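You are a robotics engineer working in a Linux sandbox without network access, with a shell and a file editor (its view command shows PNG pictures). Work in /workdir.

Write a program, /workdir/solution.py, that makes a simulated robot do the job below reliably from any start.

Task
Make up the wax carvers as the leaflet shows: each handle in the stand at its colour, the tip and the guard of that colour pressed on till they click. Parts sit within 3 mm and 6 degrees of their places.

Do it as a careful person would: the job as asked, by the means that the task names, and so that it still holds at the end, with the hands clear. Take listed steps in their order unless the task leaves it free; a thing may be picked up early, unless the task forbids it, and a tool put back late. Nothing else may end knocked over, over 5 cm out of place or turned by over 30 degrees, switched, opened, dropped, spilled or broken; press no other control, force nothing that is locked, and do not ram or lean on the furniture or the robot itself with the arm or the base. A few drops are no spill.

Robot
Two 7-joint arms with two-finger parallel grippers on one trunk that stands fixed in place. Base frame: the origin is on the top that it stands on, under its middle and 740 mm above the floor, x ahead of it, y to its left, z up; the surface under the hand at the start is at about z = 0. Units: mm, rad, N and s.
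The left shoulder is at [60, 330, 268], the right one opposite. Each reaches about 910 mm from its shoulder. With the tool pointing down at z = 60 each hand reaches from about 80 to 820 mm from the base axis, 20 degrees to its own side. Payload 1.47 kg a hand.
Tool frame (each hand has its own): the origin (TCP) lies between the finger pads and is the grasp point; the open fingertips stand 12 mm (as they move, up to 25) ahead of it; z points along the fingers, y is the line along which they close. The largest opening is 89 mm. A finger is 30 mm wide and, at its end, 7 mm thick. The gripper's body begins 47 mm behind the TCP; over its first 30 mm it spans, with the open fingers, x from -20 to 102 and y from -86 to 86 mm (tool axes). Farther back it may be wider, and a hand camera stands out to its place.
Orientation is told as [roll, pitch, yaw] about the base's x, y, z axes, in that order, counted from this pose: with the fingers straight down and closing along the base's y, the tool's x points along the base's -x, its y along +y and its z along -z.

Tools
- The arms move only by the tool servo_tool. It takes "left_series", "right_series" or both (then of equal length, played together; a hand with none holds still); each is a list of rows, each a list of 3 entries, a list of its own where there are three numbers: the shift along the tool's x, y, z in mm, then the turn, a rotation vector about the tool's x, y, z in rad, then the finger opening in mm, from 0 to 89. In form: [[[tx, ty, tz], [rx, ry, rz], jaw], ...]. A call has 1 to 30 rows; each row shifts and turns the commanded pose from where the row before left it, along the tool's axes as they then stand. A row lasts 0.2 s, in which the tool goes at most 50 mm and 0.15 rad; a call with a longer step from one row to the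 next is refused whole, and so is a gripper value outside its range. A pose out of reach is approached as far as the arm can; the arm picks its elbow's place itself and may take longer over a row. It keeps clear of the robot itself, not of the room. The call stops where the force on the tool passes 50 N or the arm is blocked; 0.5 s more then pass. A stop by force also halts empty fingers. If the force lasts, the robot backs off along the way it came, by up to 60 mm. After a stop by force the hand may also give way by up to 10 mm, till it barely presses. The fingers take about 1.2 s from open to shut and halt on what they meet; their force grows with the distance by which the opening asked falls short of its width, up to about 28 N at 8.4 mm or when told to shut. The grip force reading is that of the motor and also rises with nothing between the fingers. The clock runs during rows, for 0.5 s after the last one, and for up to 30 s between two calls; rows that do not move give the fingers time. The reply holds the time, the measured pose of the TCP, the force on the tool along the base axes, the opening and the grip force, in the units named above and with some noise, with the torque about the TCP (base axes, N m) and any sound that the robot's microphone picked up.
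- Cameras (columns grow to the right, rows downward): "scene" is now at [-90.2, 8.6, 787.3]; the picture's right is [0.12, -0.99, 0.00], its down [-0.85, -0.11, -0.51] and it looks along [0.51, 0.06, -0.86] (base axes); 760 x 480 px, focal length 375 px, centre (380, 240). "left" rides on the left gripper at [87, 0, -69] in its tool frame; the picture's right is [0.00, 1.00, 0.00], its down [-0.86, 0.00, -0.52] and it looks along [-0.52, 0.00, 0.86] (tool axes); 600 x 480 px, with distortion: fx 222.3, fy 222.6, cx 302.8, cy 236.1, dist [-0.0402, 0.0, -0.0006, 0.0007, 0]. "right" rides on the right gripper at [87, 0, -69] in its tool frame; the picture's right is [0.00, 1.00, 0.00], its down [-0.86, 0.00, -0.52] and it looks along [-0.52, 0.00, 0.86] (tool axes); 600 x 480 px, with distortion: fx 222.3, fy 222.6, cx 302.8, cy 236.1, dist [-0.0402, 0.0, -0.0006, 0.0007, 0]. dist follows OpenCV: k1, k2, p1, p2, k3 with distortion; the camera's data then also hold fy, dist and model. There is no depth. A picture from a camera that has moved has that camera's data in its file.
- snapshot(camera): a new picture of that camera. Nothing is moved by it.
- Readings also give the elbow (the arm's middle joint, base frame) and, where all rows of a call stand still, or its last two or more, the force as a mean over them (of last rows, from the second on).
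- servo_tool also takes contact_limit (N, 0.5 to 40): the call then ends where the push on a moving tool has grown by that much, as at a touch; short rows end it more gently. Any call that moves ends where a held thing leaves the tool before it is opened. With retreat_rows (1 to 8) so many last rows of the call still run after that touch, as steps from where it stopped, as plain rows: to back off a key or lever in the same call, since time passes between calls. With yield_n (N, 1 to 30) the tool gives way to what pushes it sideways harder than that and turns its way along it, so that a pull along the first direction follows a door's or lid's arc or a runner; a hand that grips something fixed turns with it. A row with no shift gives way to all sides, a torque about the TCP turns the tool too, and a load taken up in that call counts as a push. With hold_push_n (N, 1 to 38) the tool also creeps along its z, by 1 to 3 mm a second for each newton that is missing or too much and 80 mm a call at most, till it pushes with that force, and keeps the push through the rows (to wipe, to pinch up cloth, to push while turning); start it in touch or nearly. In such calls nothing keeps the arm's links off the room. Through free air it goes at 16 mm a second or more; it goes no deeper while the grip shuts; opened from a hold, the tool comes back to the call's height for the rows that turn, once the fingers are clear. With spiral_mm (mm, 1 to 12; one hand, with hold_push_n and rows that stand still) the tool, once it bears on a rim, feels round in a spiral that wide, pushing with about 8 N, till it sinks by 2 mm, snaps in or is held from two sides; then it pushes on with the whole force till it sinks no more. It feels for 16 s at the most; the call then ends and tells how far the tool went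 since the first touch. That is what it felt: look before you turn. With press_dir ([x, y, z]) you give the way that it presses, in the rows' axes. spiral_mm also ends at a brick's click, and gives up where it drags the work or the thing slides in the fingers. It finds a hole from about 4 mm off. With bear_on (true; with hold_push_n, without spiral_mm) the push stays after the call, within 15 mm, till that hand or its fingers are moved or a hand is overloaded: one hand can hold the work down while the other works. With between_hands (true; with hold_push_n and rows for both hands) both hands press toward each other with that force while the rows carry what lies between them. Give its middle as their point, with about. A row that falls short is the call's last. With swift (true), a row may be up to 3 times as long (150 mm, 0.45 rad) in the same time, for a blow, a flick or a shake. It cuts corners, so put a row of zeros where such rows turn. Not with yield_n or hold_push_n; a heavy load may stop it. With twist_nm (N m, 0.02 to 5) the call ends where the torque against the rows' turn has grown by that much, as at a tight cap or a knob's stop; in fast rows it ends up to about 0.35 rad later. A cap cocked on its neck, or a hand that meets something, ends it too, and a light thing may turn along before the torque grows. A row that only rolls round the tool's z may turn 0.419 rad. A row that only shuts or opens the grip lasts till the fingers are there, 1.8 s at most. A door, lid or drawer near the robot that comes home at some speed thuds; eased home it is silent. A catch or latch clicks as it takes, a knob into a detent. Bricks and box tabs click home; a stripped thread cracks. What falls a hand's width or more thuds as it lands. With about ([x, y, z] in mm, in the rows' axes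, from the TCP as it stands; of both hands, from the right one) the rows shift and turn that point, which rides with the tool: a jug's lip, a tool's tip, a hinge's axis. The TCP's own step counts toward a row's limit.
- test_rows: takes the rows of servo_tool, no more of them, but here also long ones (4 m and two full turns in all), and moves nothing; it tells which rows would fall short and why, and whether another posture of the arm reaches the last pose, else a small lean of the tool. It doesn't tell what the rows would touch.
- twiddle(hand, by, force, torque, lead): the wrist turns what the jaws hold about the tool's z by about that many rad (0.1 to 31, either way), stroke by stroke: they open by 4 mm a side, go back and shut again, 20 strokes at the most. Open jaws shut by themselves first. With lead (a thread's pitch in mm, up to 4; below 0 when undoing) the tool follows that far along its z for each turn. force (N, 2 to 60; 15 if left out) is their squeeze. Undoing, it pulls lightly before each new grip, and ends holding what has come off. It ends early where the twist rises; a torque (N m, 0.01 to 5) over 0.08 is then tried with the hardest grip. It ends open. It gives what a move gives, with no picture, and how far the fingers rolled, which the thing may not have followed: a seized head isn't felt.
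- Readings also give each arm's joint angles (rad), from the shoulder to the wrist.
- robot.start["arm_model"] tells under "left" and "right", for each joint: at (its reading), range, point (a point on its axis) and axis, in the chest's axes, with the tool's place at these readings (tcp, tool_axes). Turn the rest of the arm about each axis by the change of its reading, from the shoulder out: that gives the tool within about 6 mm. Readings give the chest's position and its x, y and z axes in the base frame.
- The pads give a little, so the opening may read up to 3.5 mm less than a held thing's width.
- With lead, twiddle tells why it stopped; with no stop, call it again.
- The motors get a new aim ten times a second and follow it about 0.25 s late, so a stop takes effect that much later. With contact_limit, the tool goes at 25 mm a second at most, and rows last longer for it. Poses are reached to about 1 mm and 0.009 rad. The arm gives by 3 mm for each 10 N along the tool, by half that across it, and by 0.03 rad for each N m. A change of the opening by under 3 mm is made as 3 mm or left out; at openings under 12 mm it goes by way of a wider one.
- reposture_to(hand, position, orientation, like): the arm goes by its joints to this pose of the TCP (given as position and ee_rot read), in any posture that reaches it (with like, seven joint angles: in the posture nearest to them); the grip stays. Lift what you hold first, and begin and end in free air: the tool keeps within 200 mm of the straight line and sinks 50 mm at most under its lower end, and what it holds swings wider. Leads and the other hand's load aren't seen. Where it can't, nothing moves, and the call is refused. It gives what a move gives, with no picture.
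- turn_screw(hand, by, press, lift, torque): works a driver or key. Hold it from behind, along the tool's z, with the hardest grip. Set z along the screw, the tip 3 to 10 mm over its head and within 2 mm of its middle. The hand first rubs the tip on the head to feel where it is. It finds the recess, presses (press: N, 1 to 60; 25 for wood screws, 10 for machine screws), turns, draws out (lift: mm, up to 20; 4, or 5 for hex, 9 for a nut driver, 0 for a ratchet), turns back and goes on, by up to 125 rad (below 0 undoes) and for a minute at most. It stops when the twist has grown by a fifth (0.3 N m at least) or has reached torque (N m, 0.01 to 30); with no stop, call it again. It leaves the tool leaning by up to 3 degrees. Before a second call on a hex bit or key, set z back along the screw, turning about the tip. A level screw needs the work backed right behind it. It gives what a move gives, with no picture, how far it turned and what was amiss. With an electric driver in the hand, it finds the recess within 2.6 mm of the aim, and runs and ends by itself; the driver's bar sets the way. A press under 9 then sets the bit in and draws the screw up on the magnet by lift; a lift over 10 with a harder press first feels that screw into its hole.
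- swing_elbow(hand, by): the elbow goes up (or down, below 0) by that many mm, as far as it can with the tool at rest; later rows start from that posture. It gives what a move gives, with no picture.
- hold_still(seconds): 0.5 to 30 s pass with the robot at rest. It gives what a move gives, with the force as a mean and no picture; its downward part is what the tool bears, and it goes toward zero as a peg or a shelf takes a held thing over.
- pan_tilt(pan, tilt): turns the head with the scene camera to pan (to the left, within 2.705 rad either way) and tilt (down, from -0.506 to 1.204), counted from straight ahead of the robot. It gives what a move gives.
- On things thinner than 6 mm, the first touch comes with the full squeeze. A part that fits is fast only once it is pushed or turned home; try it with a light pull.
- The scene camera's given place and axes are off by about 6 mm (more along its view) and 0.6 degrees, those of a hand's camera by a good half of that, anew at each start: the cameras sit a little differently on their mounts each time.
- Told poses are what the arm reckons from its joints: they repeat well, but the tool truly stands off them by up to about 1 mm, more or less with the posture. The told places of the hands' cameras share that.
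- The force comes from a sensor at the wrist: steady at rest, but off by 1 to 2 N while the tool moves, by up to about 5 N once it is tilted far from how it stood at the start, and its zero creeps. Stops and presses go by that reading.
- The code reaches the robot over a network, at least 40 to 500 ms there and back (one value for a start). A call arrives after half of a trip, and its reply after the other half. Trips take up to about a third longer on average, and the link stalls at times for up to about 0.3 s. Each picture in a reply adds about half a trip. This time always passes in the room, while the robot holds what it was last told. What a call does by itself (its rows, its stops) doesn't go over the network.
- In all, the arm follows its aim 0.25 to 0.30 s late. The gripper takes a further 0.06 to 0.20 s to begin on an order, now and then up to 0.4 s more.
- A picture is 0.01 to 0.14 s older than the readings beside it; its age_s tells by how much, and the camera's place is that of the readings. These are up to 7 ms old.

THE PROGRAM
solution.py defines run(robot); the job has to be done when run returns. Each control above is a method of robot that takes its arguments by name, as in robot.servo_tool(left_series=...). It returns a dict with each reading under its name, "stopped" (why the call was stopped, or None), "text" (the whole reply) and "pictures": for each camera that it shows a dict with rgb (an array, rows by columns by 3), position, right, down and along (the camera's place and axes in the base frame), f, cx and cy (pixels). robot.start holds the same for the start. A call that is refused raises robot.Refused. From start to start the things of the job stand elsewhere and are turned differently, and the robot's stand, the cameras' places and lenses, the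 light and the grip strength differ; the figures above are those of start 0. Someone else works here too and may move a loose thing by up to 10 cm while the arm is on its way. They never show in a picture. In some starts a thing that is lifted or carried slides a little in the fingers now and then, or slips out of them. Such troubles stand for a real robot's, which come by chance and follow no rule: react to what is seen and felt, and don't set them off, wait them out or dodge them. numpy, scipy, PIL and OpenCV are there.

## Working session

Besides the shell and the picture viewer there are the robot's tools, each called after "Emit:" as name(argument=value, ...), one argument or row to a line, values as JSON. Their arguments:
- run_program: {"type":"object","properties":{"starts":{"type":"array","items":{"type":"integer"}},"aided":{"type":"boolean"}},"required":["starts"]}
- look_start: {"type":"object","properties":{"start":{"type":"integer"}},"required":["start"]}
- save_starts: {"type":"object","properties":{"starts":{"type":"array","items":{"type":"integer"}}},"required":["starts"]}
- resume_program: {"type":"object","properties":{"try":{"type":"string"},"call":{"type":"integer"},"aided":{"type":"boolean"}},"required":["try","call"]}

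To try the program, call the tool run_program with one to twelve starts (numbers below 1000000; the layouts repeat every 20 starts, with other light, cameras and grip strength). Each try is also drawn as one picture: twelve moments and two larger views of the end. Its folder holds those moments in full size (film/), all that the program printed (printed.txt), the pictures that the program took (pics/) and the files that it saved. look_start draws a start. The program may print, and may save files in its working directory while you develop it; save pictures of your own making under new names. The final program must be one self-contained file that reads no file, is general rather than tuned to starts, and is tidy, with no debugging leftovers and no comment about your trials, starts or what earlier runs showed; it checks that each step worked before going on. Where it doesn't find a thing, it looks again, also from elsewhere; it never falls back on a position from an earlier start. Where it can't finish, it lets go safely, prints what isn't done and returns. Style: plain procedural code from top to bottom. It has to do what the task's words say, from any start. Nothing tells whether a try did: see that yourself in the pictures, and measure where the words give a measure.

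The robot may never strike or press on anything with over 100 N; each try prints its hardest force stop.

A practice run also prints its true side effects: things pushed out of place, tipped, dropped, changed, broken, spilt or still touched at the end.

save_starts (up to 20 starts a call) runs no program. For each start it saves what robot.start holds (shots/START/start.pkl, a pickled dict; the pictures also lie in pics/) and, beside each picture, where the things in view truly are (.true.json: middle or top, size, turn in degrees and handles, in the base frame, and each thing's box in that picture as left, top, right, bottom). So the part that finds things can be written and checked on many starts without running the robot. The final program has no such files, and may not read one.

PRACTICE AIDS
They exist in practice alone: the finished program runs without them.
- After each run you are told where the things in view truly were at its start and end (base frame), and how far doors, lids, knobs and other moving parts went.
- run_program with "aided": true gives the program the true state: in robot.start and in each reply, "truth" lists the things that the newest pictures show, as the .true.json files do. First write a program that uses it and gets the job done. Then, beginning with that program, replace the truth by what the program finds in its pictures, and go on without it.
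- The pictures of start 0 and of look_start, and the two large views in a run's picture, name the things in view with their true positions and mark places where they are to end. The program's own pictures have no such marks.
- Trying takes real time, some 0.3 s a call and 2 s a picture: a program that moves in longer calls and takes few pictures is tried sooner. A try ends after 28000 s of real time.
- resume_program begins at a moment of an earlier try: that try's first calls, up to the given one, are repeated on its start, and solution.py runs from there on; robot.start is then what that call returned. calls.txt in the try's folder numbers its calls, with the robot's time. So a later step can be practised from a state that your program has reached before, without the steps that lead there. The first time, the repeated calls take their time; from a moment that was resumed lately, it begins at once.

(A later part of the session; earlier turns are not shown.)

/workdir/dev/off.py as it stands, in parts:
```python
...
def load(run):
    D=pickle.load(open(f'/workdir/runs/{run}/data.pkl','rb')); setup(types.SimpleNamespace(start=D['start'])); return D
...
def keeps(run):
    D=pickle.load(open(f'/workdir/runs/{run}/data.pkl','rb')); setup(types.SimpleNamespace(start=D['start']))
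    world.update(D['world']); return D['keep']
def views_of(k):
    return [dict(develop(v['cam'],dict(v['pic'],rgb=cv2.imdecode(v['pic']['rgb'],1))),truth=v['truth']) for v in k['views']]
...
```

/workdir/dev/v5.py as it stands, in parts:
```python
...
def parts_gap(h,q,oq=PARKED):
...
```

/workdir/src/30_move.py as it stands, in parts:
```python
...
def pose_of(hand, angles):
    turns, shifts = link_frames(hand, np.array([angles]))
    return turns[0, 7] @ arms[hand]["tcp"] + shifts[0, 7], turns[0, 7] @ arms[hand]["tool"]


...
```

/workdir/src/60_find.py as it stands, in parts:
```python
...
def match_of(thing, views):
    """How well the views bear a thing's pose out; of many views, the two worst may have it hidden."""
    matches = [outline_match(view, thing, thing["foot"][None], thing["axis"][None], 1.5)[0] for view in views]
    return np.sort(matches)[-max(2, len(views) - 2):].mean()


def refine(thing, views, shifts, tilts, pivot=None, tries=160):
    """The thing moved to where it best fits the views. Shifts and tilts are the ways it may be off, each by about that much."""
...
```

View /workdir/pics/a.png

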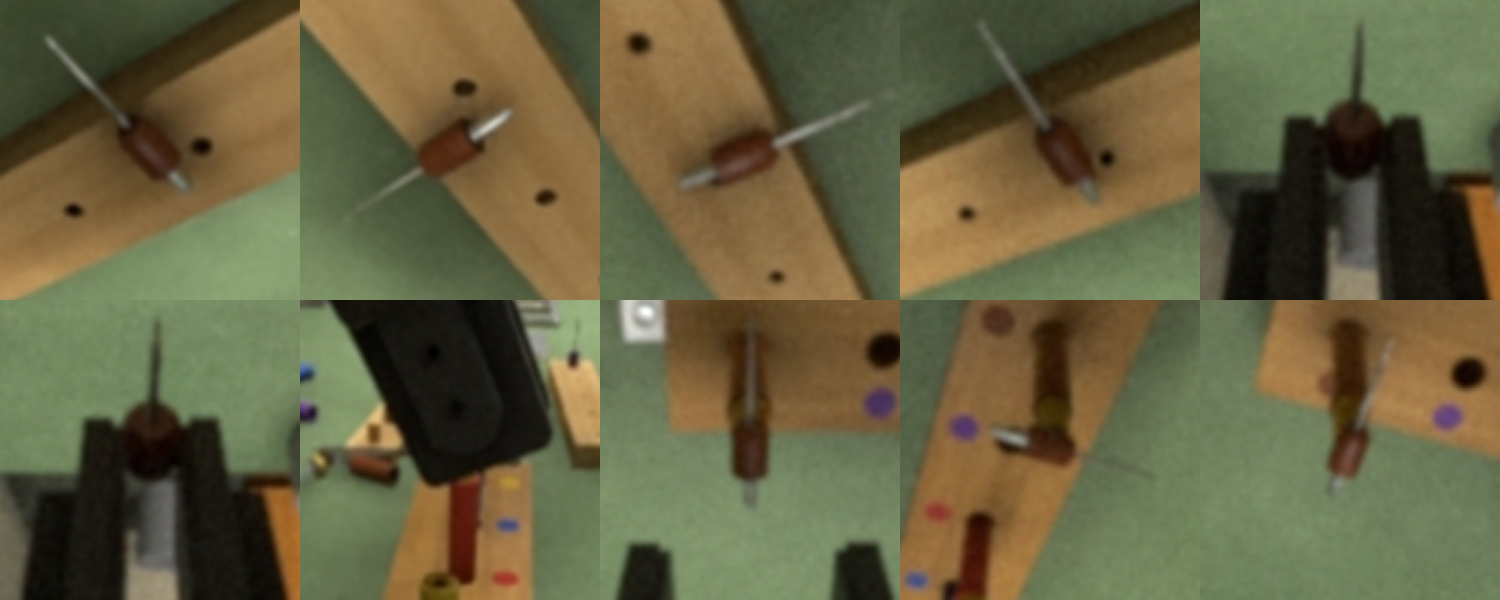

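```bash
cd /workdir && cat src/40_see.py | sed -n '55,115p'; sed -n '60,119p' src/50_room.py; sed -n '/purple guard try 2/,/purple guard try 4/p' runs/025_start53/log.txt | cut -c1-200 | head -30
cat > dev/v9.py <<'EOF'
exec(open('/workdir/dev/off.py').read())
for run in sorted(r.split('/')[-1] for r in glob.glob('/workdir/runs/018_*')+glob.glob('/workdir/runs/019_*')+glob.glob('/workdir/runs/02[25]_*')):
    out=[]
    for k in keeps(run):
        if k['tag']=='seen' and k['part']['kind']!='handle':
            V=views_of(k); p=k['part']
            fit = refine(dict(p, trust=0.5), V, [1.5 * X, 1.5 * Y, Z], [0.01 * X, 0.01 * Y], tries=64)
            m=[match_of(dict(fit, trust=0.0), [v]) for v in V]
            out.append(p['kind'][0]+p['colour'][:2]+':'+'/'.join(f'{100*x:.0f}' for x in m))
    print(run,' '.join(out))
EOF
python3 dev/v9.py
```

```text
        view["shares"][look] = np.maximum(match, share(view, "amber")) if look == "yellow" else match
    return view["shares"][look]


def project(view, points):
    """Pixels of points; those behind the camera or far beside it land outside the picture."""
    local = (np.asarray(points, float) - view["position"]) @ view["axes"]
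    depth = np.maximum(local[..., 2], np.hypot(local[..., 0], local[..., 1]) / 2.4 + 1e-6)
    x, y = local[..., 0] / depth, local[..., 1] / depth
    k1, k2, p1, p2, k3 = view["lens"]
    r2 = x * x + y * y
    gain = 1 + r2 * (k1 + r2 * (k2 + r2 * k3))
    bent = np.stack([x * gain + 2 * p1 * x * y + p2 * (r2 + 2 * x * x), y * gain + p1 * (r2 + 2 * y * y) + 2 * p2 * x * y], -1)
    return bent * np.diag(view["matrix"])[:2] + view["matrix"][:2, 2]


def in_picture(view, points, margin=3):
    pixels = project(view, points)
    return ((pixels > margin) & (pixels < np.array(view["rgb"].shape[1::-1]) - margin)).all(-1)


def sight_lines(view, pixels):
    flat = cv2.undistortPoints(np.ascontiguousarray(pixels, float).reshape(-1, 1, 2), view["matrix"], view["lens"])[:, 0]
    return unit(np.column_stack([flat, np.ones(len(flat))]) @ view["axes"].T)


def on_level(view, pixels, z):
    """Where the sight lines through pixels meet a level plane."""
    lines = sight_lines(view, pixels)
    return view["position"] + lines * (z - view["position"][2]) / np.minimum(lines[:, 2:], -1e-3)


def sample(view, image, points):
    """An image of the view's size, read where it shows a table of points (rows, columns, 3)."""
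    return cv2.remap(image, project(view, points).astype(np.float32), None, cv2.INTER_LINEAR)


def level_grid(middle, reach, z, cell):
    """Points on a level plane round a middle; rows go along x and columns along y."""
    x, y = (middle[i] + cell * np.arange(-int(side / cell), int(side / cell) + 1) for i, side in enumerate(np.broadcast_to(reach, 2)))
    return np.stack(np.broadcast_arrays(x[:, None], y[None], float(z)), -1)


def best_match(evidence, grid, angles, reach, pattern, favour=0.0):
    """Slides and turns a pattern(along, aside) of weights over a level map; returns the best score, place and angle."""
    offsets = level_grid((0, 0), reach, 0, grid[1, 0, 0] - grid[0, 0, 0])
    best = (-np.inf, None, None)
    for angle in angles:
        weights = pattern(offsets @ heading(angle), offsets @ heading(angle + np.pi / 2))
        weights = weights / np.where(weights > 0, weights[weights > 0].sum(), -weights[weights < 0].sum())
        scores = cv2.filter2D(evidence.astype(np.float32), -1, weights.astype(np.float32), borderType=cv2.BORDER_CONSTANT) + favour
        if scores.max() > best[0]:
            best = (scores.max(), grid[np.unravel_index(scores.argmax(), scores.shape)], angle)
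    return best


def slab_pattern(length, width, rim):
    def pattern(along, aside):
        outside = np.maximum(np.abs(along) - length / 2, np.abs(aside) - width / 2)
        return np.clip(-outside, -1, 1) * (outside < rim)
    return pattern
        near = np.linalg.norm(grid - stand["middle"], axis=-1) < 50
        matches.append(best_match(np.minimum(spots(view, grid, 19), 1), grid, stand["angle"] + np.radians(np.arange(-4.5, 4.6, 1.5)),
                                  (40, 110), pattern, near - 1.0))
    score, middle, angle = max(matches, key=lambda match: match[0])
    holes = stand_holes(middle, angle) + (middle[2] - STAND_TOP) * Z
    if score < 0.25 or not in_picture(view, holes, 14).all():
        return None
    for hole in holes:
        for _ in range(3):
            patch = level_grid(hole, 11, hole[2], 0.25)
            rgb, radius = sample(view, view["rgb"], patch), np.linalg.norm(patch - hole, axis=-1)
            differs = np.linalg.norm(rgb - np.median(rgb[(radius > 9) & (radius < 11)], axis=0), axis=-1)
            labels, count = ndimage.label((differs > 0.5 * np.percentile(differs[radius < 6], 80)) & (radius < 9.5))
            if count:
                hole[:] = patch[ndimage.binary_fill_holes(labels == 1 + np.argmax(np.bincount(labels.ravel())[1:]))].mean(0)
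    return project(view, holes)


def fit_mount(views, stand_known=False):
    """Works out how a camera sits on its mount, and where it sees the stand, from its views of the holes. None if they disagree."""
    seen = [(view, pixels) for view, pixels in ((view, hole_pixels(view)) for view in views) if pixels is not None]
    stand = world["stand"]
    rough = np.r_[stand["middle"][:2], stand["angle"]]

    def misses(guess):
        holes = stand_holes(guess[:2], guess[2])
        return np.r_[np.ravel([project(remounted(view, guess[3:]), holes) - pixels for view, pixels in seen]),
                     guess[3:] * 0.3 / [4, 4, 8, 0.008, 0.008, 0.008], (guess[:3] - rough) * [1, 1, 100] * (10 if stand_known else 0.001)]
    if len(seen) < (1 if stand_known else 3):
        return None
    fit = least_squares(misses, np.r_[rough, np.zeros(6)], loss="soft_l1", f_scale=0.4, x_scale=[1, 1, 0.01, 1, 1, 1, 0.005, 0.005, 0.005])
    return fit.x if np.percentile(np.abs(fit.fun[:-9]), 75) < 0.8 else None


def calibrate(hand):
    """Looks at the stand from several sides to learn the hand camera's true place and the stand's. Returns the views."""
    views = []
    for distance, swing in ((200, 0), (180, 1.3), (180, -1.3), (330, 0), (230, 0.7), (230, -0.7), (260, 1.8), (260, -1.8)):
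        view = look_at(hand, world["stand"]["middle"], distance, swing)
        views += [view] if view else []
        fit = fit_mount(views) if len(views) >= 4 else None
        if fit is not None:
            world["mounts"][hand], arms[hand]["holes"] = fit[3:], stand_holes(fit[:2], fit[2])
            world["stand"].update(middle=arms[hand]["holes"][2], angle=fit[2])
            world["solids"]["stand"] = block(fit[:2], fit[2], 254, 64, STAND_TOP)
            return [remounted(view, fit[3:]) for view in views]
    raise RuntimeError(f"the {hand} camera doesn't find the stand's holes")


def read_dots(views):
    """Which hole goes with which colour, from the dots in front of the holes."""
    stand = world["stand"]
    dots = stand_holes(stand["middle"], stand["angle"]) + DOT_OFFSET * heading(stand["angle"] + np.pi / 2)
    patches = np.array([level_grid(dot, 2.5, STAND_TOP, 1.25).reshape(-1, 3) for dot in dots])
    hues = np.hstack([cv2.cvtColor((sample(view, view["rgb"], patches) / 255) ** 2.2, cv2.COLOR_RGB2HSV)[..., 0] for view in views])
    off = np.array([np.median(np.abs((hues - LOOKS[colour][0] + 180) % 360 - 180), axis=1) / LOOKS[colour][1] for colour in COLOURS])
    order = linear_sum_assignment(off)[1]
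    if off[np.arange(5), order].max() > 2:
        raise RuntimeError("the stand's colour dots can't be read")
    world["hole"] = dict(zip(COLOURS, order))
[1300] == the purple guard try 2 right
[1310]  refresh [359.8   0.8   8. ] [-0.15, -0.99, 0.0] 0.47 err [-0.  -0.3  0. ] tilt 90.0/89
[1328]  picked right pass foot [12.7  0.  21.6] pitch -125.0 w 14.7
[1342]  held right foot [12.7  0.  21.6] pitch -125.0 -> foot [12.9  0.2 19.7] pitch -126.3 0.58 err [0.2 0.  1.5] tilt 64.0/62
[1352]  handed True [339.5   8.2 203.9]
[1352]    REFUSED reposture_to left [0.77, -0.09, -0.28, 2.51, -0.74, -0.05, -0.19] from [0.79, 0.29, -0.58, 2.52, -1.48, -1.22, -1.14] it found no way there; nothing moved
[1354]    REFUSED reposture_to left [0.79, -0.17, -0.3, 2.48, -0.8, -0.01, -0.09] from [0.8, 0.13, -0.6, 2.47, -1.62, -1.14, -0.94] it found no way there; nothing moved
[1355]    REFUSED reposture_to left [0.79, -0.17, -0.3, 2.48, -0.8, -0.01, -0.09] from [0.8, 0.13, -0.6, 2.47, -1.61, -1.14, -0.94] it found no way there; nothing moved
[1358]    REFUSED reposture_to left [0.78, -0.18, -0.29, 2.48, -0.8, -0.01, -0.08] from [0.8, 0.13, -0.6, 2.47, -1.61, -1.14, -0.94] it found no way there; nothing moved
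[1360]    REFUSED reposture_to left [0.79, -0.17, -0.3, 2.48, -0.8, -0.01, -0.09] from [0.8, 0.13, -0.6, 2.47, -1.61, -1.14, -0.94] it found no way there; nothing moved
[1361]    REFUSED reposture_to left [0.79, -0.17, -0.3, 2.48, -0.8, -0.01, -0.09] from [0.8, 0.13, -0.6, 2.47, -1.61, -1.14, -0.94] it found no way there; nothing moved
[1361]   !! set_in there is no clear way to the stand
[1361]   !! take_on there is no clear way to the stand
[1363] == the purple guard try 3 left
[1363]    REFUSED reposture_to left [1.27, 0.37, -0.2, 1.97, -0.52, 0.19, -0.35] from [0.8, 0.13, -0.6, 2.47, -1.61, -1.14, -0.94] it found no way there; nothing moved
[1363]    REFUSED reposture_to left [1.29, 0.01, -0.17, 2.36, -0.78, -0.29, -0.43] from [0.8, 0.13, -0.6, 2.47, -1.61, -1.14, -0.94] it found no way there; nothing moved
[1368]    REFUSED reposture_to left [0.86, 0.1, -0.23, 2.28, -0.51, 0.59, -0.23] from [0.89, -0.0, -0.45, 2.35, -0.53, -0.57, -0.42] it found no way there; nothing moved
[1369]    REFUSED reposture_to left [0.82, 0.2, -0.09, 2.12, 0.03, 0.82, 0.78] from [0.89, -0.09, -0.48, 2.25, -0.76, -0.42, -0.2] it found no way there; nothing moved
[1371]    REFUSED reposture_to left [0.82, 0.2, -0.09, 2.12, 0.03, 0.82, 0.78] from [0.89, -0.09, -0.48, 2.25, -0.76, -0.42, -0.21] it found no way there; nothing moved
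[1372]    REFUSED reposture_to left [0.82, 0.2, -0.09, 2.12, 0.03, 0.82, 0.78] from [0.89, -0.09, -0.48, 2.25, -0.76, -0.42, -0.21] it found no way there; nothing moved
[1372]    REFUSED reposture_to left [0.59, 0.2, 0.15, 2.12, -0.04, 0.82, 0.83] from [0.89, -0.09, -0.48, 2.25, -0.76, -0.42, -0.21] it found no way there; nothing moved
[1374]    REFUSED reposture_to left [0.59, 0.2, 0.15, 2.12, -0.04, 0.82, 0.83] from [0.89, -0.09, -0.48, 2.25, -0.76, -0.42, -0.21] it found no way there; nothing moved
[1376]    REFUSED reposture_to left [0.59, 0.2, 0.15, 2.12, -0.04, 0.82, 0.83] from [0.89, -0.09, -0.48, 2.25, -0.76, -0.42, -0.21] it found no way there; nothing moved
[1376]    REFUSED reposture_to left [0.83, 0.2, -0.09, 2.13, 0.02, 0.82, -0.82] from [0.89, -0.09, -0.48, 2.25, -0.76, -0.42, -0.21] it found no way there; nothing moved
[1378]    REFUSED reposture_to left [0.83, 0.2, -0.09, 2.13, 0.02, 0.82, -0.82] from [0.89, -0.09, -0.48, 2.25, -0.76, -0.42, -0.21] it found no way there; nothing moved
[1379]    REFUSED reposture_to left [0.83, 0.2, -0.09, 2.13, 0.02, 0.82, -0.82] from [0.89, -0.09, -0.48, 2.25, -0.76, -0.42, -0.21] it found no way there; nothing moved
[1379]    REFUSED reposture_to left [1.06, 0.21, -0.33, 2.12, 0.09, 0.82, -0.87] from [0.89, -0.09, -0.48, 2.25, -0.76, -0.42, -0.21] it found no way there; nothing moved
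[1381]    REFUSED reposture_to left [1.06, 0.21, -0.33, 2.12, 0.09, 0.82, -0.87] from [0.89, -0.09, -0.48, 2.25, -0.76, -0.42, -0.21] it found no way there; nothing moved
[1382]    REFUSED reposture_to left [1.06, 0.21, -0.33, 2.12, 0.09, 0.82, -0.87] from [0.89, -0.09, -0.48, 2.25, -0.76, -0.42, -0.21] it found no way there; nothing moved
[1382]    REFUSED reposture_to left [0.81, 0.16, -0.1, 2.18, 0.02, 0.8, -0.02] from [0.89, -0.09, -0.48, 2.25, -0.76, -0.42, -0.21] it found no way there; nothing moved
018_start14 tre:46/51/54 tbr:49/57/55 tye:40/33/38 tbl:56/53/57 tpu:53/54/57 gre:45/53/50 gbl:47/54/52 gpu:45/50/41 gye:36/46/43 gbr:43/53/46 gre:50/44 gbr:51/9 gye:43/29 gbl:52/47 gpu:47/24
018_start5 tbr:59/55/48 tye:40/42/32 tbl:58/53/49 tpu:50/54/48 gre:44/53/48 gbr:46/55/50 gye:35/45/40 gbl:47/53/51 gpu:45/52/49 gre:49/49 gbr:53/31 gye:35/39 gbl:54/47 gpu:46/46
019_start40 gre:50/47 gbr:50/20 gye:37/40 gbl:51/46 gpu:47/40
019_start41 gre:55/48 gbr:55/23 gye:43/32 gbl:56/50 gpu:50/30
019_start43 gre:50/55 gbr:27/58 gye:21/50 gbl:32/54 gpu:42/54
019_start44 gbr:52/24 gye:45/38 gbl:53/46 gpu:48/48 gbr:52/24 gye:44/38 gbl:53/47 gpu:48/48
019_start46 gre:50/48 gye:38/38 gre:51/48 gye:38/39
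019_start48 gre:53/47 gbr:54/20 gye:45/38 gbl:54/49 gpu:51/37
019_start49 gre:53/49 gbr:55/30 gye:42/40 gre:53/49 gbr:54/36 gye:41/39
022_start43 gre:52/55 gbr:27/59 gye:20/49 gbl:33/53 gpu:36/53
022_start44 gre:51/49 gbr:52/21 gye:42/37 gbl:54/48 gpu:47/39
022_start46 gre:50/48 gbr:52/30 gye:38/38 gre:50/48 gbr:54/30 gye:37/39
022_start49 gre:52/51 gbr:54/31 gye:40/41 gre:54/50 gbr:54/31 gye:39/40
022_start50 gre:55/46 tbr:47/12 gye:44/32 gbl:57/50 gpu:51/29 gre:56/46 tbr:44/13 gye:46/33 gbl:58/51 gpu:52/31
022_start52 gre:51/46 gbr:51/19 gye:44/31 gbl:54/43 gpu:48/27
025_start46 gre:50/47 gbr:53/29 gye:37/37 gre:50/48 gbr:54/30 gye:37/38
025_start49 gye:37/41 gye:41/40
025_start53 gye:52/32 gbl:56/45 gpu:50/53 gye:51/32 gbl:57/47 gpu:50/52
025_start55 tbr:59/32/50 gre:53/45 gbr:54/56 gbl:55/51 gre:53/44 gbr:53/56 gbl:55/52
```

```bash
cd /workdir && sed -n '/purple guard try 3/,$p' runs/025_start53/log.txt | cut -c1-175 | awk 'NR>14' | awk '!/REFUSED/ || NR%6==0' | head -24; cat > dev/v10.py <<'EOF'
_n=__name__; __name__='x'
exec(open('/workdir/dev/v5.py').read())
for f in sorted(glob.glob('/workdir/runs/02[01]_*/rec.pkl')):
    R=pickle.load(open(f,'rb'))['rec']
    c=[r for r in R if r.get('tag')=='free' and r['f'][5]*r['q'][5]<0]
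    print(f,len(c),sum(r['got'] is None for r in c),'neg goal',sum(r.get('tag')=='free' and r['q'][5]<0 for r in R))
keeps('025_start53')
for a,b in (([0.89,-0.09,-0.48,2.25,-0.76,-0.42,-0.21],[0.82,0.2,-0.09,2.12,0.03,0.82,0.78]),([0.8,0.13,-0.6,2.47,-1.61,-1.14,-0.94],[0.79,-0.17,-0.3,2.48,-0.8,-0.01,-0.09])):
    for s in np.linspace(0,1,5):
        q=np.array(a)+s*(np.array(b)-a); p,A=pose_of('left',q); print(q,p.round(),A[:,2],parts_gap('left',q)[:2])
EOF
python3 dev/v10.py
```

```text
[1386]    REFUSED reposture_to left [0.55, 0.16, 0.16, 2.18, -0.04, 0.8, 0.03] from [0.89, -0.09, -0.48, 2.25, -0.76, -0.42, -0.21] it found no way there; nothing moved
[1393]    REFUSED reposture_to left [0.55, 0.16, 0.17, 2.18, -0.04, 0.8, 0.83] from [0.89, -0.09, -0.48, 2.25, -0.76, -0.42, -0.21] it found no way there; nothing moved
[1400]    REFUSED reposture_to left [1.06, 0.17, -0.35, 2.18, 0.08, 0.81, -0.86] from [0.89, -0.09, -0.48, 2.25, -0.76, -0.42, -0.21] it found no way there; nothing moved
[1407]    REFUSED reposture_to left [0.64, 0.24, 0.14, 2.07, -0.05, 0.83, 0.03] from [0.89, -0.09, -0.48, 2.25, -0.76, -0.42, -0.21] it found no way there; nothing moved
[1414]    REFUSED reposture_to left [0.63, 0.24, 0.14, 2.07, -0.04, 0.83, 0.83] from [0.89, -0.09, -0.48, 2.25, -0.76, -0.42, -0.21] it found no way there; nothing moved
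[1421]    REFUSED reposture_to left [1.07, 0.25, -0.31, 2.07, 0.1, 0.84, -0.87] from [0.89, -0.09, -0.48, 2.25, -0.76, -0.42, -0.21] it found no way there; nothing moved
[1428]    REFUSED reposture_to left [0.51, 0.13, 0.17, 2.23, -0.03, 0.79, 0.02] from [0.89, -0.09, -0.48, 2.25, -0.76, -0.42, -0.21] it found no way there; nothing moved
[1435]    REFUSED reposture_to left [0.5, 0.13, 0.18, 2.23, -0.03, 0.79, 0.82] from [0.89, -0.09, -0.48, 2.25, -0.76, -0.42, -0.21] it found no way there; nothing moved
[1443]    REFUSED reposture_to left [1.06, 0.13, -0.38, 2.23, 0.07, 0.79, -0.85] from [0.89, -0.09, -0.48, 2.25, -0.76, -0.42, -0.21] it found no way there; nothing moved
[1451]    REFUSED reposture_to left [1.07, 0.29, -0.29, 2.01, 0.11, 0.85, -0.08] from [0.89, -0.09, -0.48, 2.25, -0.76, -0.42, -0.21] it found no way there; nothing moved
[1458]    REFUSED reposture_to left [0.67, 0.29, 0.13, 2.01, -0.05, 0.85, 0.83] from [0.89, -0.09, -0.48, 2.25, -0.76, -0.42, -0.21] it found no way there; nothing moved
[1464]    REFUSED reposture_to left [0.58, 0.29, 0.23, 2.01, -0.09, 0.85, -0.74] from [0.89, -0.09, -0.48, 2.25, -0.76, -0.42, -0.21] it found no way there; nothing moved
[1471]    REFUSED reposture_to left [0.45, 0.09, 0.19, 2.27, -0.02, 0.78, 0.02] from [0.89, -0.09, -0.48, 2.25, -0.76, -0.42, -0.21] it found no way there; nothing moved
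[1478]    REFUSED reposture_to left [0.45, 0.09, 0.2, 2.27, -0.02, 0.78, 0.82] from [0.89, -0.09, -0.48, 2.25, -0.76, -0.42, -0.21] it found no way there; nothing moved
[1485]    REFUSED reposture_to left [1.06, 0.1, -0.42, 2.27, 0.05, 0.78, -0.84] from [0.89, -0.09, -0.48, 2.25, -0.76, -0.42, -0.21] it found no way there; nothing moved
[1503]  set down [439.1  -0.8   0.4]
[1503] == the purple guard try 4 right
[1512]  refresh [439.4  -0.9   0. ] [0.0, 0.0, 1.0] 0.5 err [ 0.4  0.1 -0.5] tilt 0.0/0
[1527]  picked right set foot [ 0.   0.  55.7] pitch 0.0 w 15.7
[1532]  slide right True [0.0, 0.0, 0.53] foot [ 0.   0.  55.7] pitch 0.0 err [ 0.1  0.4 -0.4] tilt 0.1/0
[1542]  lowered True foot [-0.1  0.1 97.1] click False
[1547]  pressed True [(150.7, 0), (149.8, 3), (149.6, 6), (148.7, 9), (148.7, 0)]
[1550]  set in True
[1560]  seen the red handle True [0.21]
/workdir/runs/021_start43/rec.pkl 11 0 neg goal 6
[ 0.89 -0.09 -0.48  2.25 -0.76 -0.42 -0.21] [552.  -5. 432.] [ 0.73 -0.64 -0.26] [(68, 'G', 'L5'), (144, 'G', 'L4')]
[ 0.87 -0.02 -0.38  2.22 -0.56 -0.11  0.04] [575.  -6. 354.] [ 0.73 -0.46 -0.51] [(65, 'G', 'L5'), (160, 'G', 'L4')]
[ 0.85  0.06 -0.28  2.19 -0.36  0.2   0.29] [562.  -2. 267.] [ 0.6  -0.28 -0.75] [(62, 'G', 'L5'), (169, 'G', 'L4')]
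[ 0.84  0.13 -0.19  2.15 -0.17  0.51  0.53] [510.   1. 184.] [ 0.34 -0.13 -0.93] [(60, 'G', 'L5'), (169, 'G', 'L4')]
[ 0.82  0.2  -0.09  2.12  0.03  0.82  0.78] [424.   2. 122.] [-0. -0. -1.] [(59, 'G', 'L5'), (163, 'G', 'L4')]
[ 0.8   0.13 -0.6   2.47 -1.61 -1.14 -0.94] [343.  11. 253.] [ 0.01 -0.9  -0.44] [(66, 'G', 'L5'), (86, 'G', 'L4')]
[ 0.8   0.05 -0.53  2.47 -1.41 -0.86 -0.73] [402.  -8. 256.] [ 0.27 -0.84 -0.48] [(72, 'G', 'L5'), (113, 'G', 'L4')]
[ 0.8  -0.02 -0.45  2.48 -1.21 -0.57 -0.51] [453.  -8. 264.] [ 0.47 -0.71 -0.52] [(72, 'G', 'L5'), (134, 'G', 'L4')]
[ 0.79 -0.1  -0.38  2.48 -1.   -0.29 -0.3 ] [486.   7. 268.] [ 0.59 -0.55 -0.58] [(69, 'G', 'L5'), (151, 'G', 'L4')]
[ 0.79 -0.17 -0.3   2.48 -0.8  -0.01 -0.09] [497.  31. 266.] [ 0.63 -0.39 -0.67] [(66, 'G', 'L5'), (164, 'G', 'L4')]
```

```bash
cd /workdir && wc -l src/*.py && cat src/10_head.py src/15_parts.py src/20_arm.py
```

```text
   96 src/10_head.py
   50 src/15_parts.py
  127 src/20_arm.py
  216 src/30_move.py
  115 src/40_see.py
  119 src/50_room.py
  291 src/60_find.py
  166 src/70_plan.py
  161 src/80_look.py
  325 src/85_work.py
  116 src/90_run.py
 1782 total
"""Makes up the wax carvers: handles into the stand, then the tips, then the guards.

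Parts that lie are picked from above by one hand and passed to the other, which takes them end on.
Every part is set in with an upright hand, guided by the hand cameras and by touch.
Lengths are in mm and places in the base frame, unless a name or a comment says otherwise.
"""
import cv2
import numpy as np
from scipy import ndimage
from scipy.optimize import least_squares, linear_sum_assignment
from scipy.spatial.transform import Rotation

HANDS = ("left", "right")
OTHER = {"left": "right", "right": "left"}
X, Y, Z = np.eye(3)
TOOL_DOWN = np.diag([-1.0, 1.0, -1.0])
NO_BALLS = np.zeros((0, 4))
DICE = np.random.default_rng(0)

link = {}      # the robot and its newest reply
arms = {}      # for each hand: its model, commanded pose, camera mount and load
world = {}     # what has been found in the room


# ---------------------------------------------------------------- geometry

def unit(v):
    v = np.asarray(v, float)
    return v / np.maximum(np.linalg.norm(v, axis=-1, keepdims=True), 1e-12)


def turn(rotvec):
    return Rotation.from_rotvec(rotvec).as_matrix()


def turn_between(a, b):
    """Rotation vector that takes the frame a to the frame b, in the base's axes."""
    return Rotation.from_matrix(b @ a.T).as_rotvec()


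def heading(angle):
    return np.array([np.cos(angle), np.sin(angle), 0.0])


def frame(x, z):
    """Axes, as columns, with this z and with x as near to the given one as it can be."""
    z = unit(z)
    x = unit(x - z * (x @ z))
    return np.column_stack([x, np.cross(z, x), z])


def across(axis):
    """Two directions square to an axis and to each other."""
    return frame(np.eye(3)[np.argmin(np.abs(axis))], axis).T[:2]


def beads(a, b, radius, step=None):
    """A rod from a to b as a row of balls [x, y, z, radius]."""
    a, b = np.asarray(a, float), np.asarray(b, float)
    count = int(np.ceil(np.linalg.norm(b - a) / (step or 0.8 * radius))) + 1
    return np.column_stack([np.linspace(a, b, count), np.full(count, radius)])


def placed(balls, position, axes):
    return np.column_stack([balls[:, :3] @ axes.T + position, balls[:, 3]])


def specks(points):
    """Each point as a set of one ball without size."""
    return np.insert(np.asarray(points, float), 3, 0, -1)[..., None, :]


def block(middle, angle, length, width, top):
    """An upright box as its faces [normal, offset]; its length lies along the heading."""
    normals = np.array([heading(angle), -heading(angle), heading(angle + np.pi / 2), -heading(angle + np.pi / 2), Z])
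    reach = np.array([length / 2, length / 2, width / 2, width / 2, top])
    return np.column_stack([normals, normals[:, :2] @ np.asarray(middle)[:2] + reach])


def gap_to_solids(balls, solids):
    """Least gap between balls (..., n, 4) and convex solids."""
    gap = np.full(balls.shape[:-2], 1e3)
    for faces in solids:
        outside = (balls[..., :3] @ faces[:, :3].T - faces[:, 3]).max(-1)
        gap = np.minimum(gap, (outside - balls[..., 3]).min(-1))
    return gap


def gap_to_balls(balls, others):
    """Least gap between balls (..., n, 4) and other balls (..., m, 4)."""
    if others.shape[-2] == 0:
        return np.full(balls.shape[:-2], 1e3)
    a, b = balls[..., :3], others[..., :3]
    square = (a * a).sum(-1)[..., :, None] + (b * b).sum(-1)[..., None, :] - 2 * a @ np.swapaxes(b, -1, -2)
    return (np.sqrt(np.maximum(square, 0)) - balls[..., :, None, 3] - others[..., None, :, 3]).min((-1, -2))



# ---------------------------------------------------------------- the parts

COLOURS = ("red", "brown", "yellow", "blue", "purple")
# Each part as round lengths (from, to, radius, look), counted along its axis from its foot.
SHAPES = {"handle": ((0, 85, 6.5, "paint"), (85, 97, 5.0, "brass")),
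          "tip": ((0, 11, 1.5, "steel"), (11, 25, 5.0, "paint"), (25, 43, 1.1, "steel"), (43, 54, 4.0, "blade")),
          "guard": ((0, 34, 8.0, "paint"), (34, 58, 8.0, "clear"), (58, 63, 8.0, "paint"))}
ROUNDING = {"handle": 2.0, "tip": 1.5, "guard": 1.0}   # radius of the edges at the ends of the paint
BOARDS = {"tip block": (200, 40, 20), "guard board": (200, 40, 12), "handle rest": (190, 70, 7)}   # length, width, height
STAND_TOP, HOLE_PITCH, DOT_OFFSET = 44.0, 48.0, 18.0
LEAFLET_WIDTH, LEAFLET_HEIGHT, LEAFLET_LEAN = 420.0, 270.0, np.radians(24)


def part_balls(part):
    rods = []
    for low, high, radius, _ in SHAPES[part["kind"]]:
        inset = 0.6 * min(radius, (high - low) / 2)
        rods.append(beads(part["foot"] + (low + inset) * part["axis"], part["foot"] + (high - inset) * part["axis"], radius, max(radius, 4)))
    return np.vstack(rods)


def painted_length(part):
    return next(length[:3] for length in SHAPES[part["kind"]] if length[3] == "paint")


def middle_of(thing):
    """The middle of a part's main painted length, or of a board's underside."""
    return thing["foot"] + thing["axis"] * (0 if thing["kind"] in BOARDS else np.mean(painted_length(thing)[:2]))


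def board_solids(board):
    """A board with its ribs or pegs; a board's axis lies along its length."""
    angle, aside = np.arctan2(board["axis"][1], board["axis"][0]), np.cross(Z, board["axis"])
    solids = [block(board["foot"], angle, *BOARDS[board["kind"]])]
    if board["kind"] == "handle rest":
        solids += [block(board["foot"] + side * aside, angle, 190, 8, 22) for side in (-25, 25)]
    if board["kind"] == "guard board":
        solids += [block(board["foot"] + along * board["axis"], angle, 9, 9, 28) for along in range(-80, 81, 40)]
    return solids


def solids():
    return list(world["solids"].values()) + [solid for board in world["boards"].values() for solid in board_solids(board)]


def resting_parts(but=None):
    """The parts whose places are known and that no hand holds."""
    return [part for part in world["parts"].values() if part is not but and "foot" in part and "hand" not in part]

# ---------------------------------------------------------------- the robot's shape and postures

# Rods (joints before it, one end, other end, radius) of the left arm with all joints at zero, from its shoulder.
ARM_RODS = [(0, (0, 0, -240), (0, 0, -110), 48), (0, (15, 0, -234), (15, 0, -186), 47), (1, (0, 0, -100), (0, 15, 0), 50),
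            (2, (0, 0, 0), (0, -85, 0), 48), (2, (0, -85, 0), (0, -85, 125), 48), (2, (0, -85, 125), (0, 0, 125), 48),
            (3, (0, 0, 150), (10, -10, 290), 48), (3, (10, -10, 290), (52, 0, 293), 48),
            (4, (52, 0, 293), (52, 75, 293), 45), (4, (52, 75, 293), (-25, 75, 400), 42),
            (4, (-25, 75, 400), (-25, 0, 400), 42), (4, (-25, 0, 400), (-25, 0, 520), 42),
            (5, (-25, 0, 520), (-25, 55, 635), 40), (6, (-25, 0, 635), (-101, 0, 625), 44),
            (6, (-101, 0, 625), (-101, 0, 710), 42)]
CAMERA_POST = np.vstack([beads((0, 0, 110), (-150, 0, 720), 42), beads((0, 0, 0), (0, 0, 50), 50), beads((-140, 0, 760), (-100, 0, 780), 85)]
                        + [beads((-100, side, 97), (62, side, 97), 17) for side in (-20, 0, 20)])
# The gripper's body with its camera, in the tool's axes.
PALM = np.vstack([beads((x, -40, -59), (x, 40, -59), 13) for x in (-11, 11)]
                 + [beads((0, -24, z), (0, 24, z), radius) for z, radius in ((-80, 31), (-105, 35), (-130, 38))]
                 + [beads((40, 0, -120), (85, 0, -90), 9), beads((95, -4, -83), (95, 4, -83), 20), beads((-40, 0, -92), (-40, 0, -112), 23)])


def finger_balls(jaw):
    """The two fingers and their links, in the tool's axes."""
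    half, back = jaw / 2, 13 * (jaw / 89) ** 2.5
    rods = [beads((-11.5, half + 3.5, z - back), (11.5, half + 3.5, z - back), 3.5, 4) for z in (21.5, 16.5)]
    rods += [beads((-9, half + 6.5, z - back), (9, half + 6.5, z - back), 6.5, 6) for z in (9, 0, -9)]
    rods += [beads((x, half + 13, -20 - back), (x, 0.4 * half + 16, -44), 9) for x in (-6, 6)]
    rods.append(beads((0, half + 15, -22 - back), (0, 0.85 * half + 45, -44 - 2 * back), 8))
    one = np.vstack(rods)
    return np.vstack([one, one * [1, -1, 1, 1]])


def read_arm_model(hand):
    """Turns the told joint axes back to the zero posture, from which all others are reckoned."""
    start = link["robot"].start
    told = start["arm_model"][hand]
    axes, shift = np.eye(3), np.array([0, 0, start["chest position"][2]], float)
    points, directions = [], []
    for point, axis, angle in zip(told["point"], told["axis"], told["at"]):
        points.append(axes @ point + shift)
        directions.append(np.round(axes @ axis))
        undo = turn(-angle * unit(axes @ axis))
        axes, shift = undo @ axes, undo @ (shift - points[-1]) + points[-1]
    mirror = np.array([1, np.sign(points[0][1]), 1])
    rods = [beads(points[0] + mirror * a, points[0] + mirror * b, radius, radius) for _, a, b, radius in ARM_RODS]
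    arms[hand] = {"points": np.array(points), "directions": np.array(directions), "range": np.array(told["range"]),
                  "tcp": axes @ told["tcp"] + shift, "tool": np.round(axes @ np.array(told["tool_axes"]).T),
                  "balls": np.vstack(rods), "owner": np.repeat([rod[0] for rod in ARM_RODS], [len(r) for r in rods]),
                  "load": NO_BALLS, "trail": [], "refused": []}


def link_frames(hand, postures):
    """How each link is turned and shifted from the zero posture; postures has a row of seven angles each."""
    arm = arms[hand]
    axes, shifts = [np.tile(np.eye(3), (len(postures), 1, 1))], [np.zeros((len(postures), 3))]
    for point, direction, angles in zip(arm["points"], arm["directions"], np.transpose(postures)):
        axes.append(axes[-1] @ turn(angles[:, None] * direction))
        shifts.append(shifts[-1] + (axes[-2] - axes[-1]) @ point)
    return np.stack(axes, 1), np.stack(shifts, 1)


def postures_for(hand, position, axes):
    """The family of postures that give a tool pose, taken along the last joint's angle."""
    arm = arms[hand]
    shoulder, sense = arm["points"][0], arm["directions"][0, 2]
    upper, fore = arm["points"][3] - shoulder, arm["points"][5] - arm["points"][3]
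    q7 = np.arange(-2.95, 2.96, 0.04)
    wrist_axes = axes @ arm["tool"].T @ turn(-sense * q7[:, None] * Z)
    reach = position - wrist_axes @ (arm["tcp"] - arm["points"][5]) - shoulder
    bend = ((reach ** 2).sum(1) - upper @ upper - fore @ fore) / (2 * np.linalg.norm(upper) * np.linalg.norm(fore))
    q4 = np.arccos(np.clip(bend, -1, 1)) + np.arctan2(upper[0], upper[2]) - np.arctan2(fore[0], fore[2])
    elbow = turn(q4[:, None] * Y)
    line, line_zero, hinge = unit(reach), unit(upper + elbow @ fore), wrist_axes @ Y
    along = (line_zero * (elbow @ Z)).sum(1)
    side_zero = unit(elbow @ Z - along[:, None] * line_zero)
    tip = (line * hinge).sum(1)
    first = unit(hinge - tip[:, None] * line)
    share = -along * tip / np.sqrt(np.maximum((1 - along ** 2) * (1 - tip ** 2), 1e-12))
    solved = (np.abs(bend) < 0.995) & (np.abs(share) < 1)
    found = []
    for sign in (1, -1):
        side = share[:, None] * first + sign * np.sqrt(np.maximum(1 - share ** 2, 0))[:, None] * np.cross(line, first)
        ball = np.stack([line, side, np.cross(line, side)], 2) @ np.stack([line_zero, side_zero, np.cross(line_zero, side_zero)], 1)
        rest = np.swapaxes(ball @ elbow, 1, 2) @ wrist_axes
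        q5, q6 = sense * np.arctan2(-rest[:, 0, 1], rest[:, 1, 1]), np.arctan2(-rest[:, 2, 0], rest[:, 2, 2])
        for flip in (1, -1):
            q1 = sense * np.arctan2(flip * ball[:, 1, 2], flip * ball[:, 0, 2])
            q2 = flip * np.arccos(np.clip(ball[:, 2, 2], -1, 1))
            q3 = sense * np.arctan2(flip * ball[:, 2, 1], -flip * ball[:, 2, 0])
            found.append(np.column_stack([q1, q2, q3, q4, q5, q6, q7])[solved])
    found = np.vstack(found)
    erect = found[(np.abs(found[:, 1]) < 0.12) & (np.abs(found[:, 2]) < 1.7)]   # with the upper arm upright, joint 1 can do the work of joint 3
    erect[:, :3] = np.column_stack([erect[:, 0] + erect[:, 2], erect[:, 1] * np.cos(erect[:, 2]), 0 * erect[:, 2]])
    found = np.vstack([found[(np.abs(found[:, 1]) > 0.12) | (np.abs(found[:, 2]) < 0.7)], erect])
    return found[within_range(hand, found) & (np.abs(found[:, [0, 2, 4]]) < [2.3, 1.5, 1.7]).all(1) & (found[:, 1] < 1.35) & (found[:, 5] < 2.55)]


def within_range(hand, postures, margin=0.07):
    limits = arms[hand]["range"]
    return ((postures > limits[:, 0] + margin) & (postures < limits[:, 1] - margin)).all(1)


def follow(hand, posture, position, axes):
    """The postures that the arm passes on a straight move of its tool; None if it can't get there."""
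    arm, passed = arms[hand], [np.array(posture, float)]
    for _ in range(120):
        turns, shifts = (part[0] for part in link_frames(hand, passed[-1][None]))
        tcp = turns[7] @ arm["tcp"] + shifts[7]
        error = np.r_[(position - tcp) / 200, turn_between(turns[7] @ arm["tool"], axes)]
        if np.linalg.norm(error) < 0.004:
            return np.array(passed) if within_range(hand, np.array(passed), 0.03).all() else None
        directions = np.einsum("nij,nj->ni", turns[:7], arm["directions"])
        levers = tcp - np.einsum("nij,nj->ni", turns[:7], arm["points"]) - shifts[:7]
        jacobian = np.vstack([np.cross(directions, levers).T / 200, directions.T])
        step = jacobian.T @ np.linalg.solve(jacobian @ jacobian.T + 1e-4 * np.eye(6), error)
        passed.append(passed[-1] + step * min(1, 0.08 / np.abs(step).max()))
    return None


def arm_balls(hand, postures, jaw):
    """The balls of the arm's links, and those of its hand with the load, in each posture."""
    arm = arms[hand]
    turns, shifts = link_frames(hand, postures)
    links = np.einsum("nkij,kj->nki", turns[:, arm["owner"]], arm["balls"][:, :3]) + shifts[:, arm["owner"]]
    gripper = placed(np.vstack([PALM, finger_balls(jaw)[::3], arm["load"]]), arm["tcp"], arm["tool"])
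    carried = gripper[:, :3] @ np.swapaxes(turns[:, 7], 1, 2) + shifts[:, 7, None]
    return tuple(np.concatenate([centres, np.broadcast_to(radii[:, None], centres.shape[:2] + (1,))], 2)
                 for centres, radii in ((links, arm["balls"][:, 3]), (carried, gripper[:, 3])))
```

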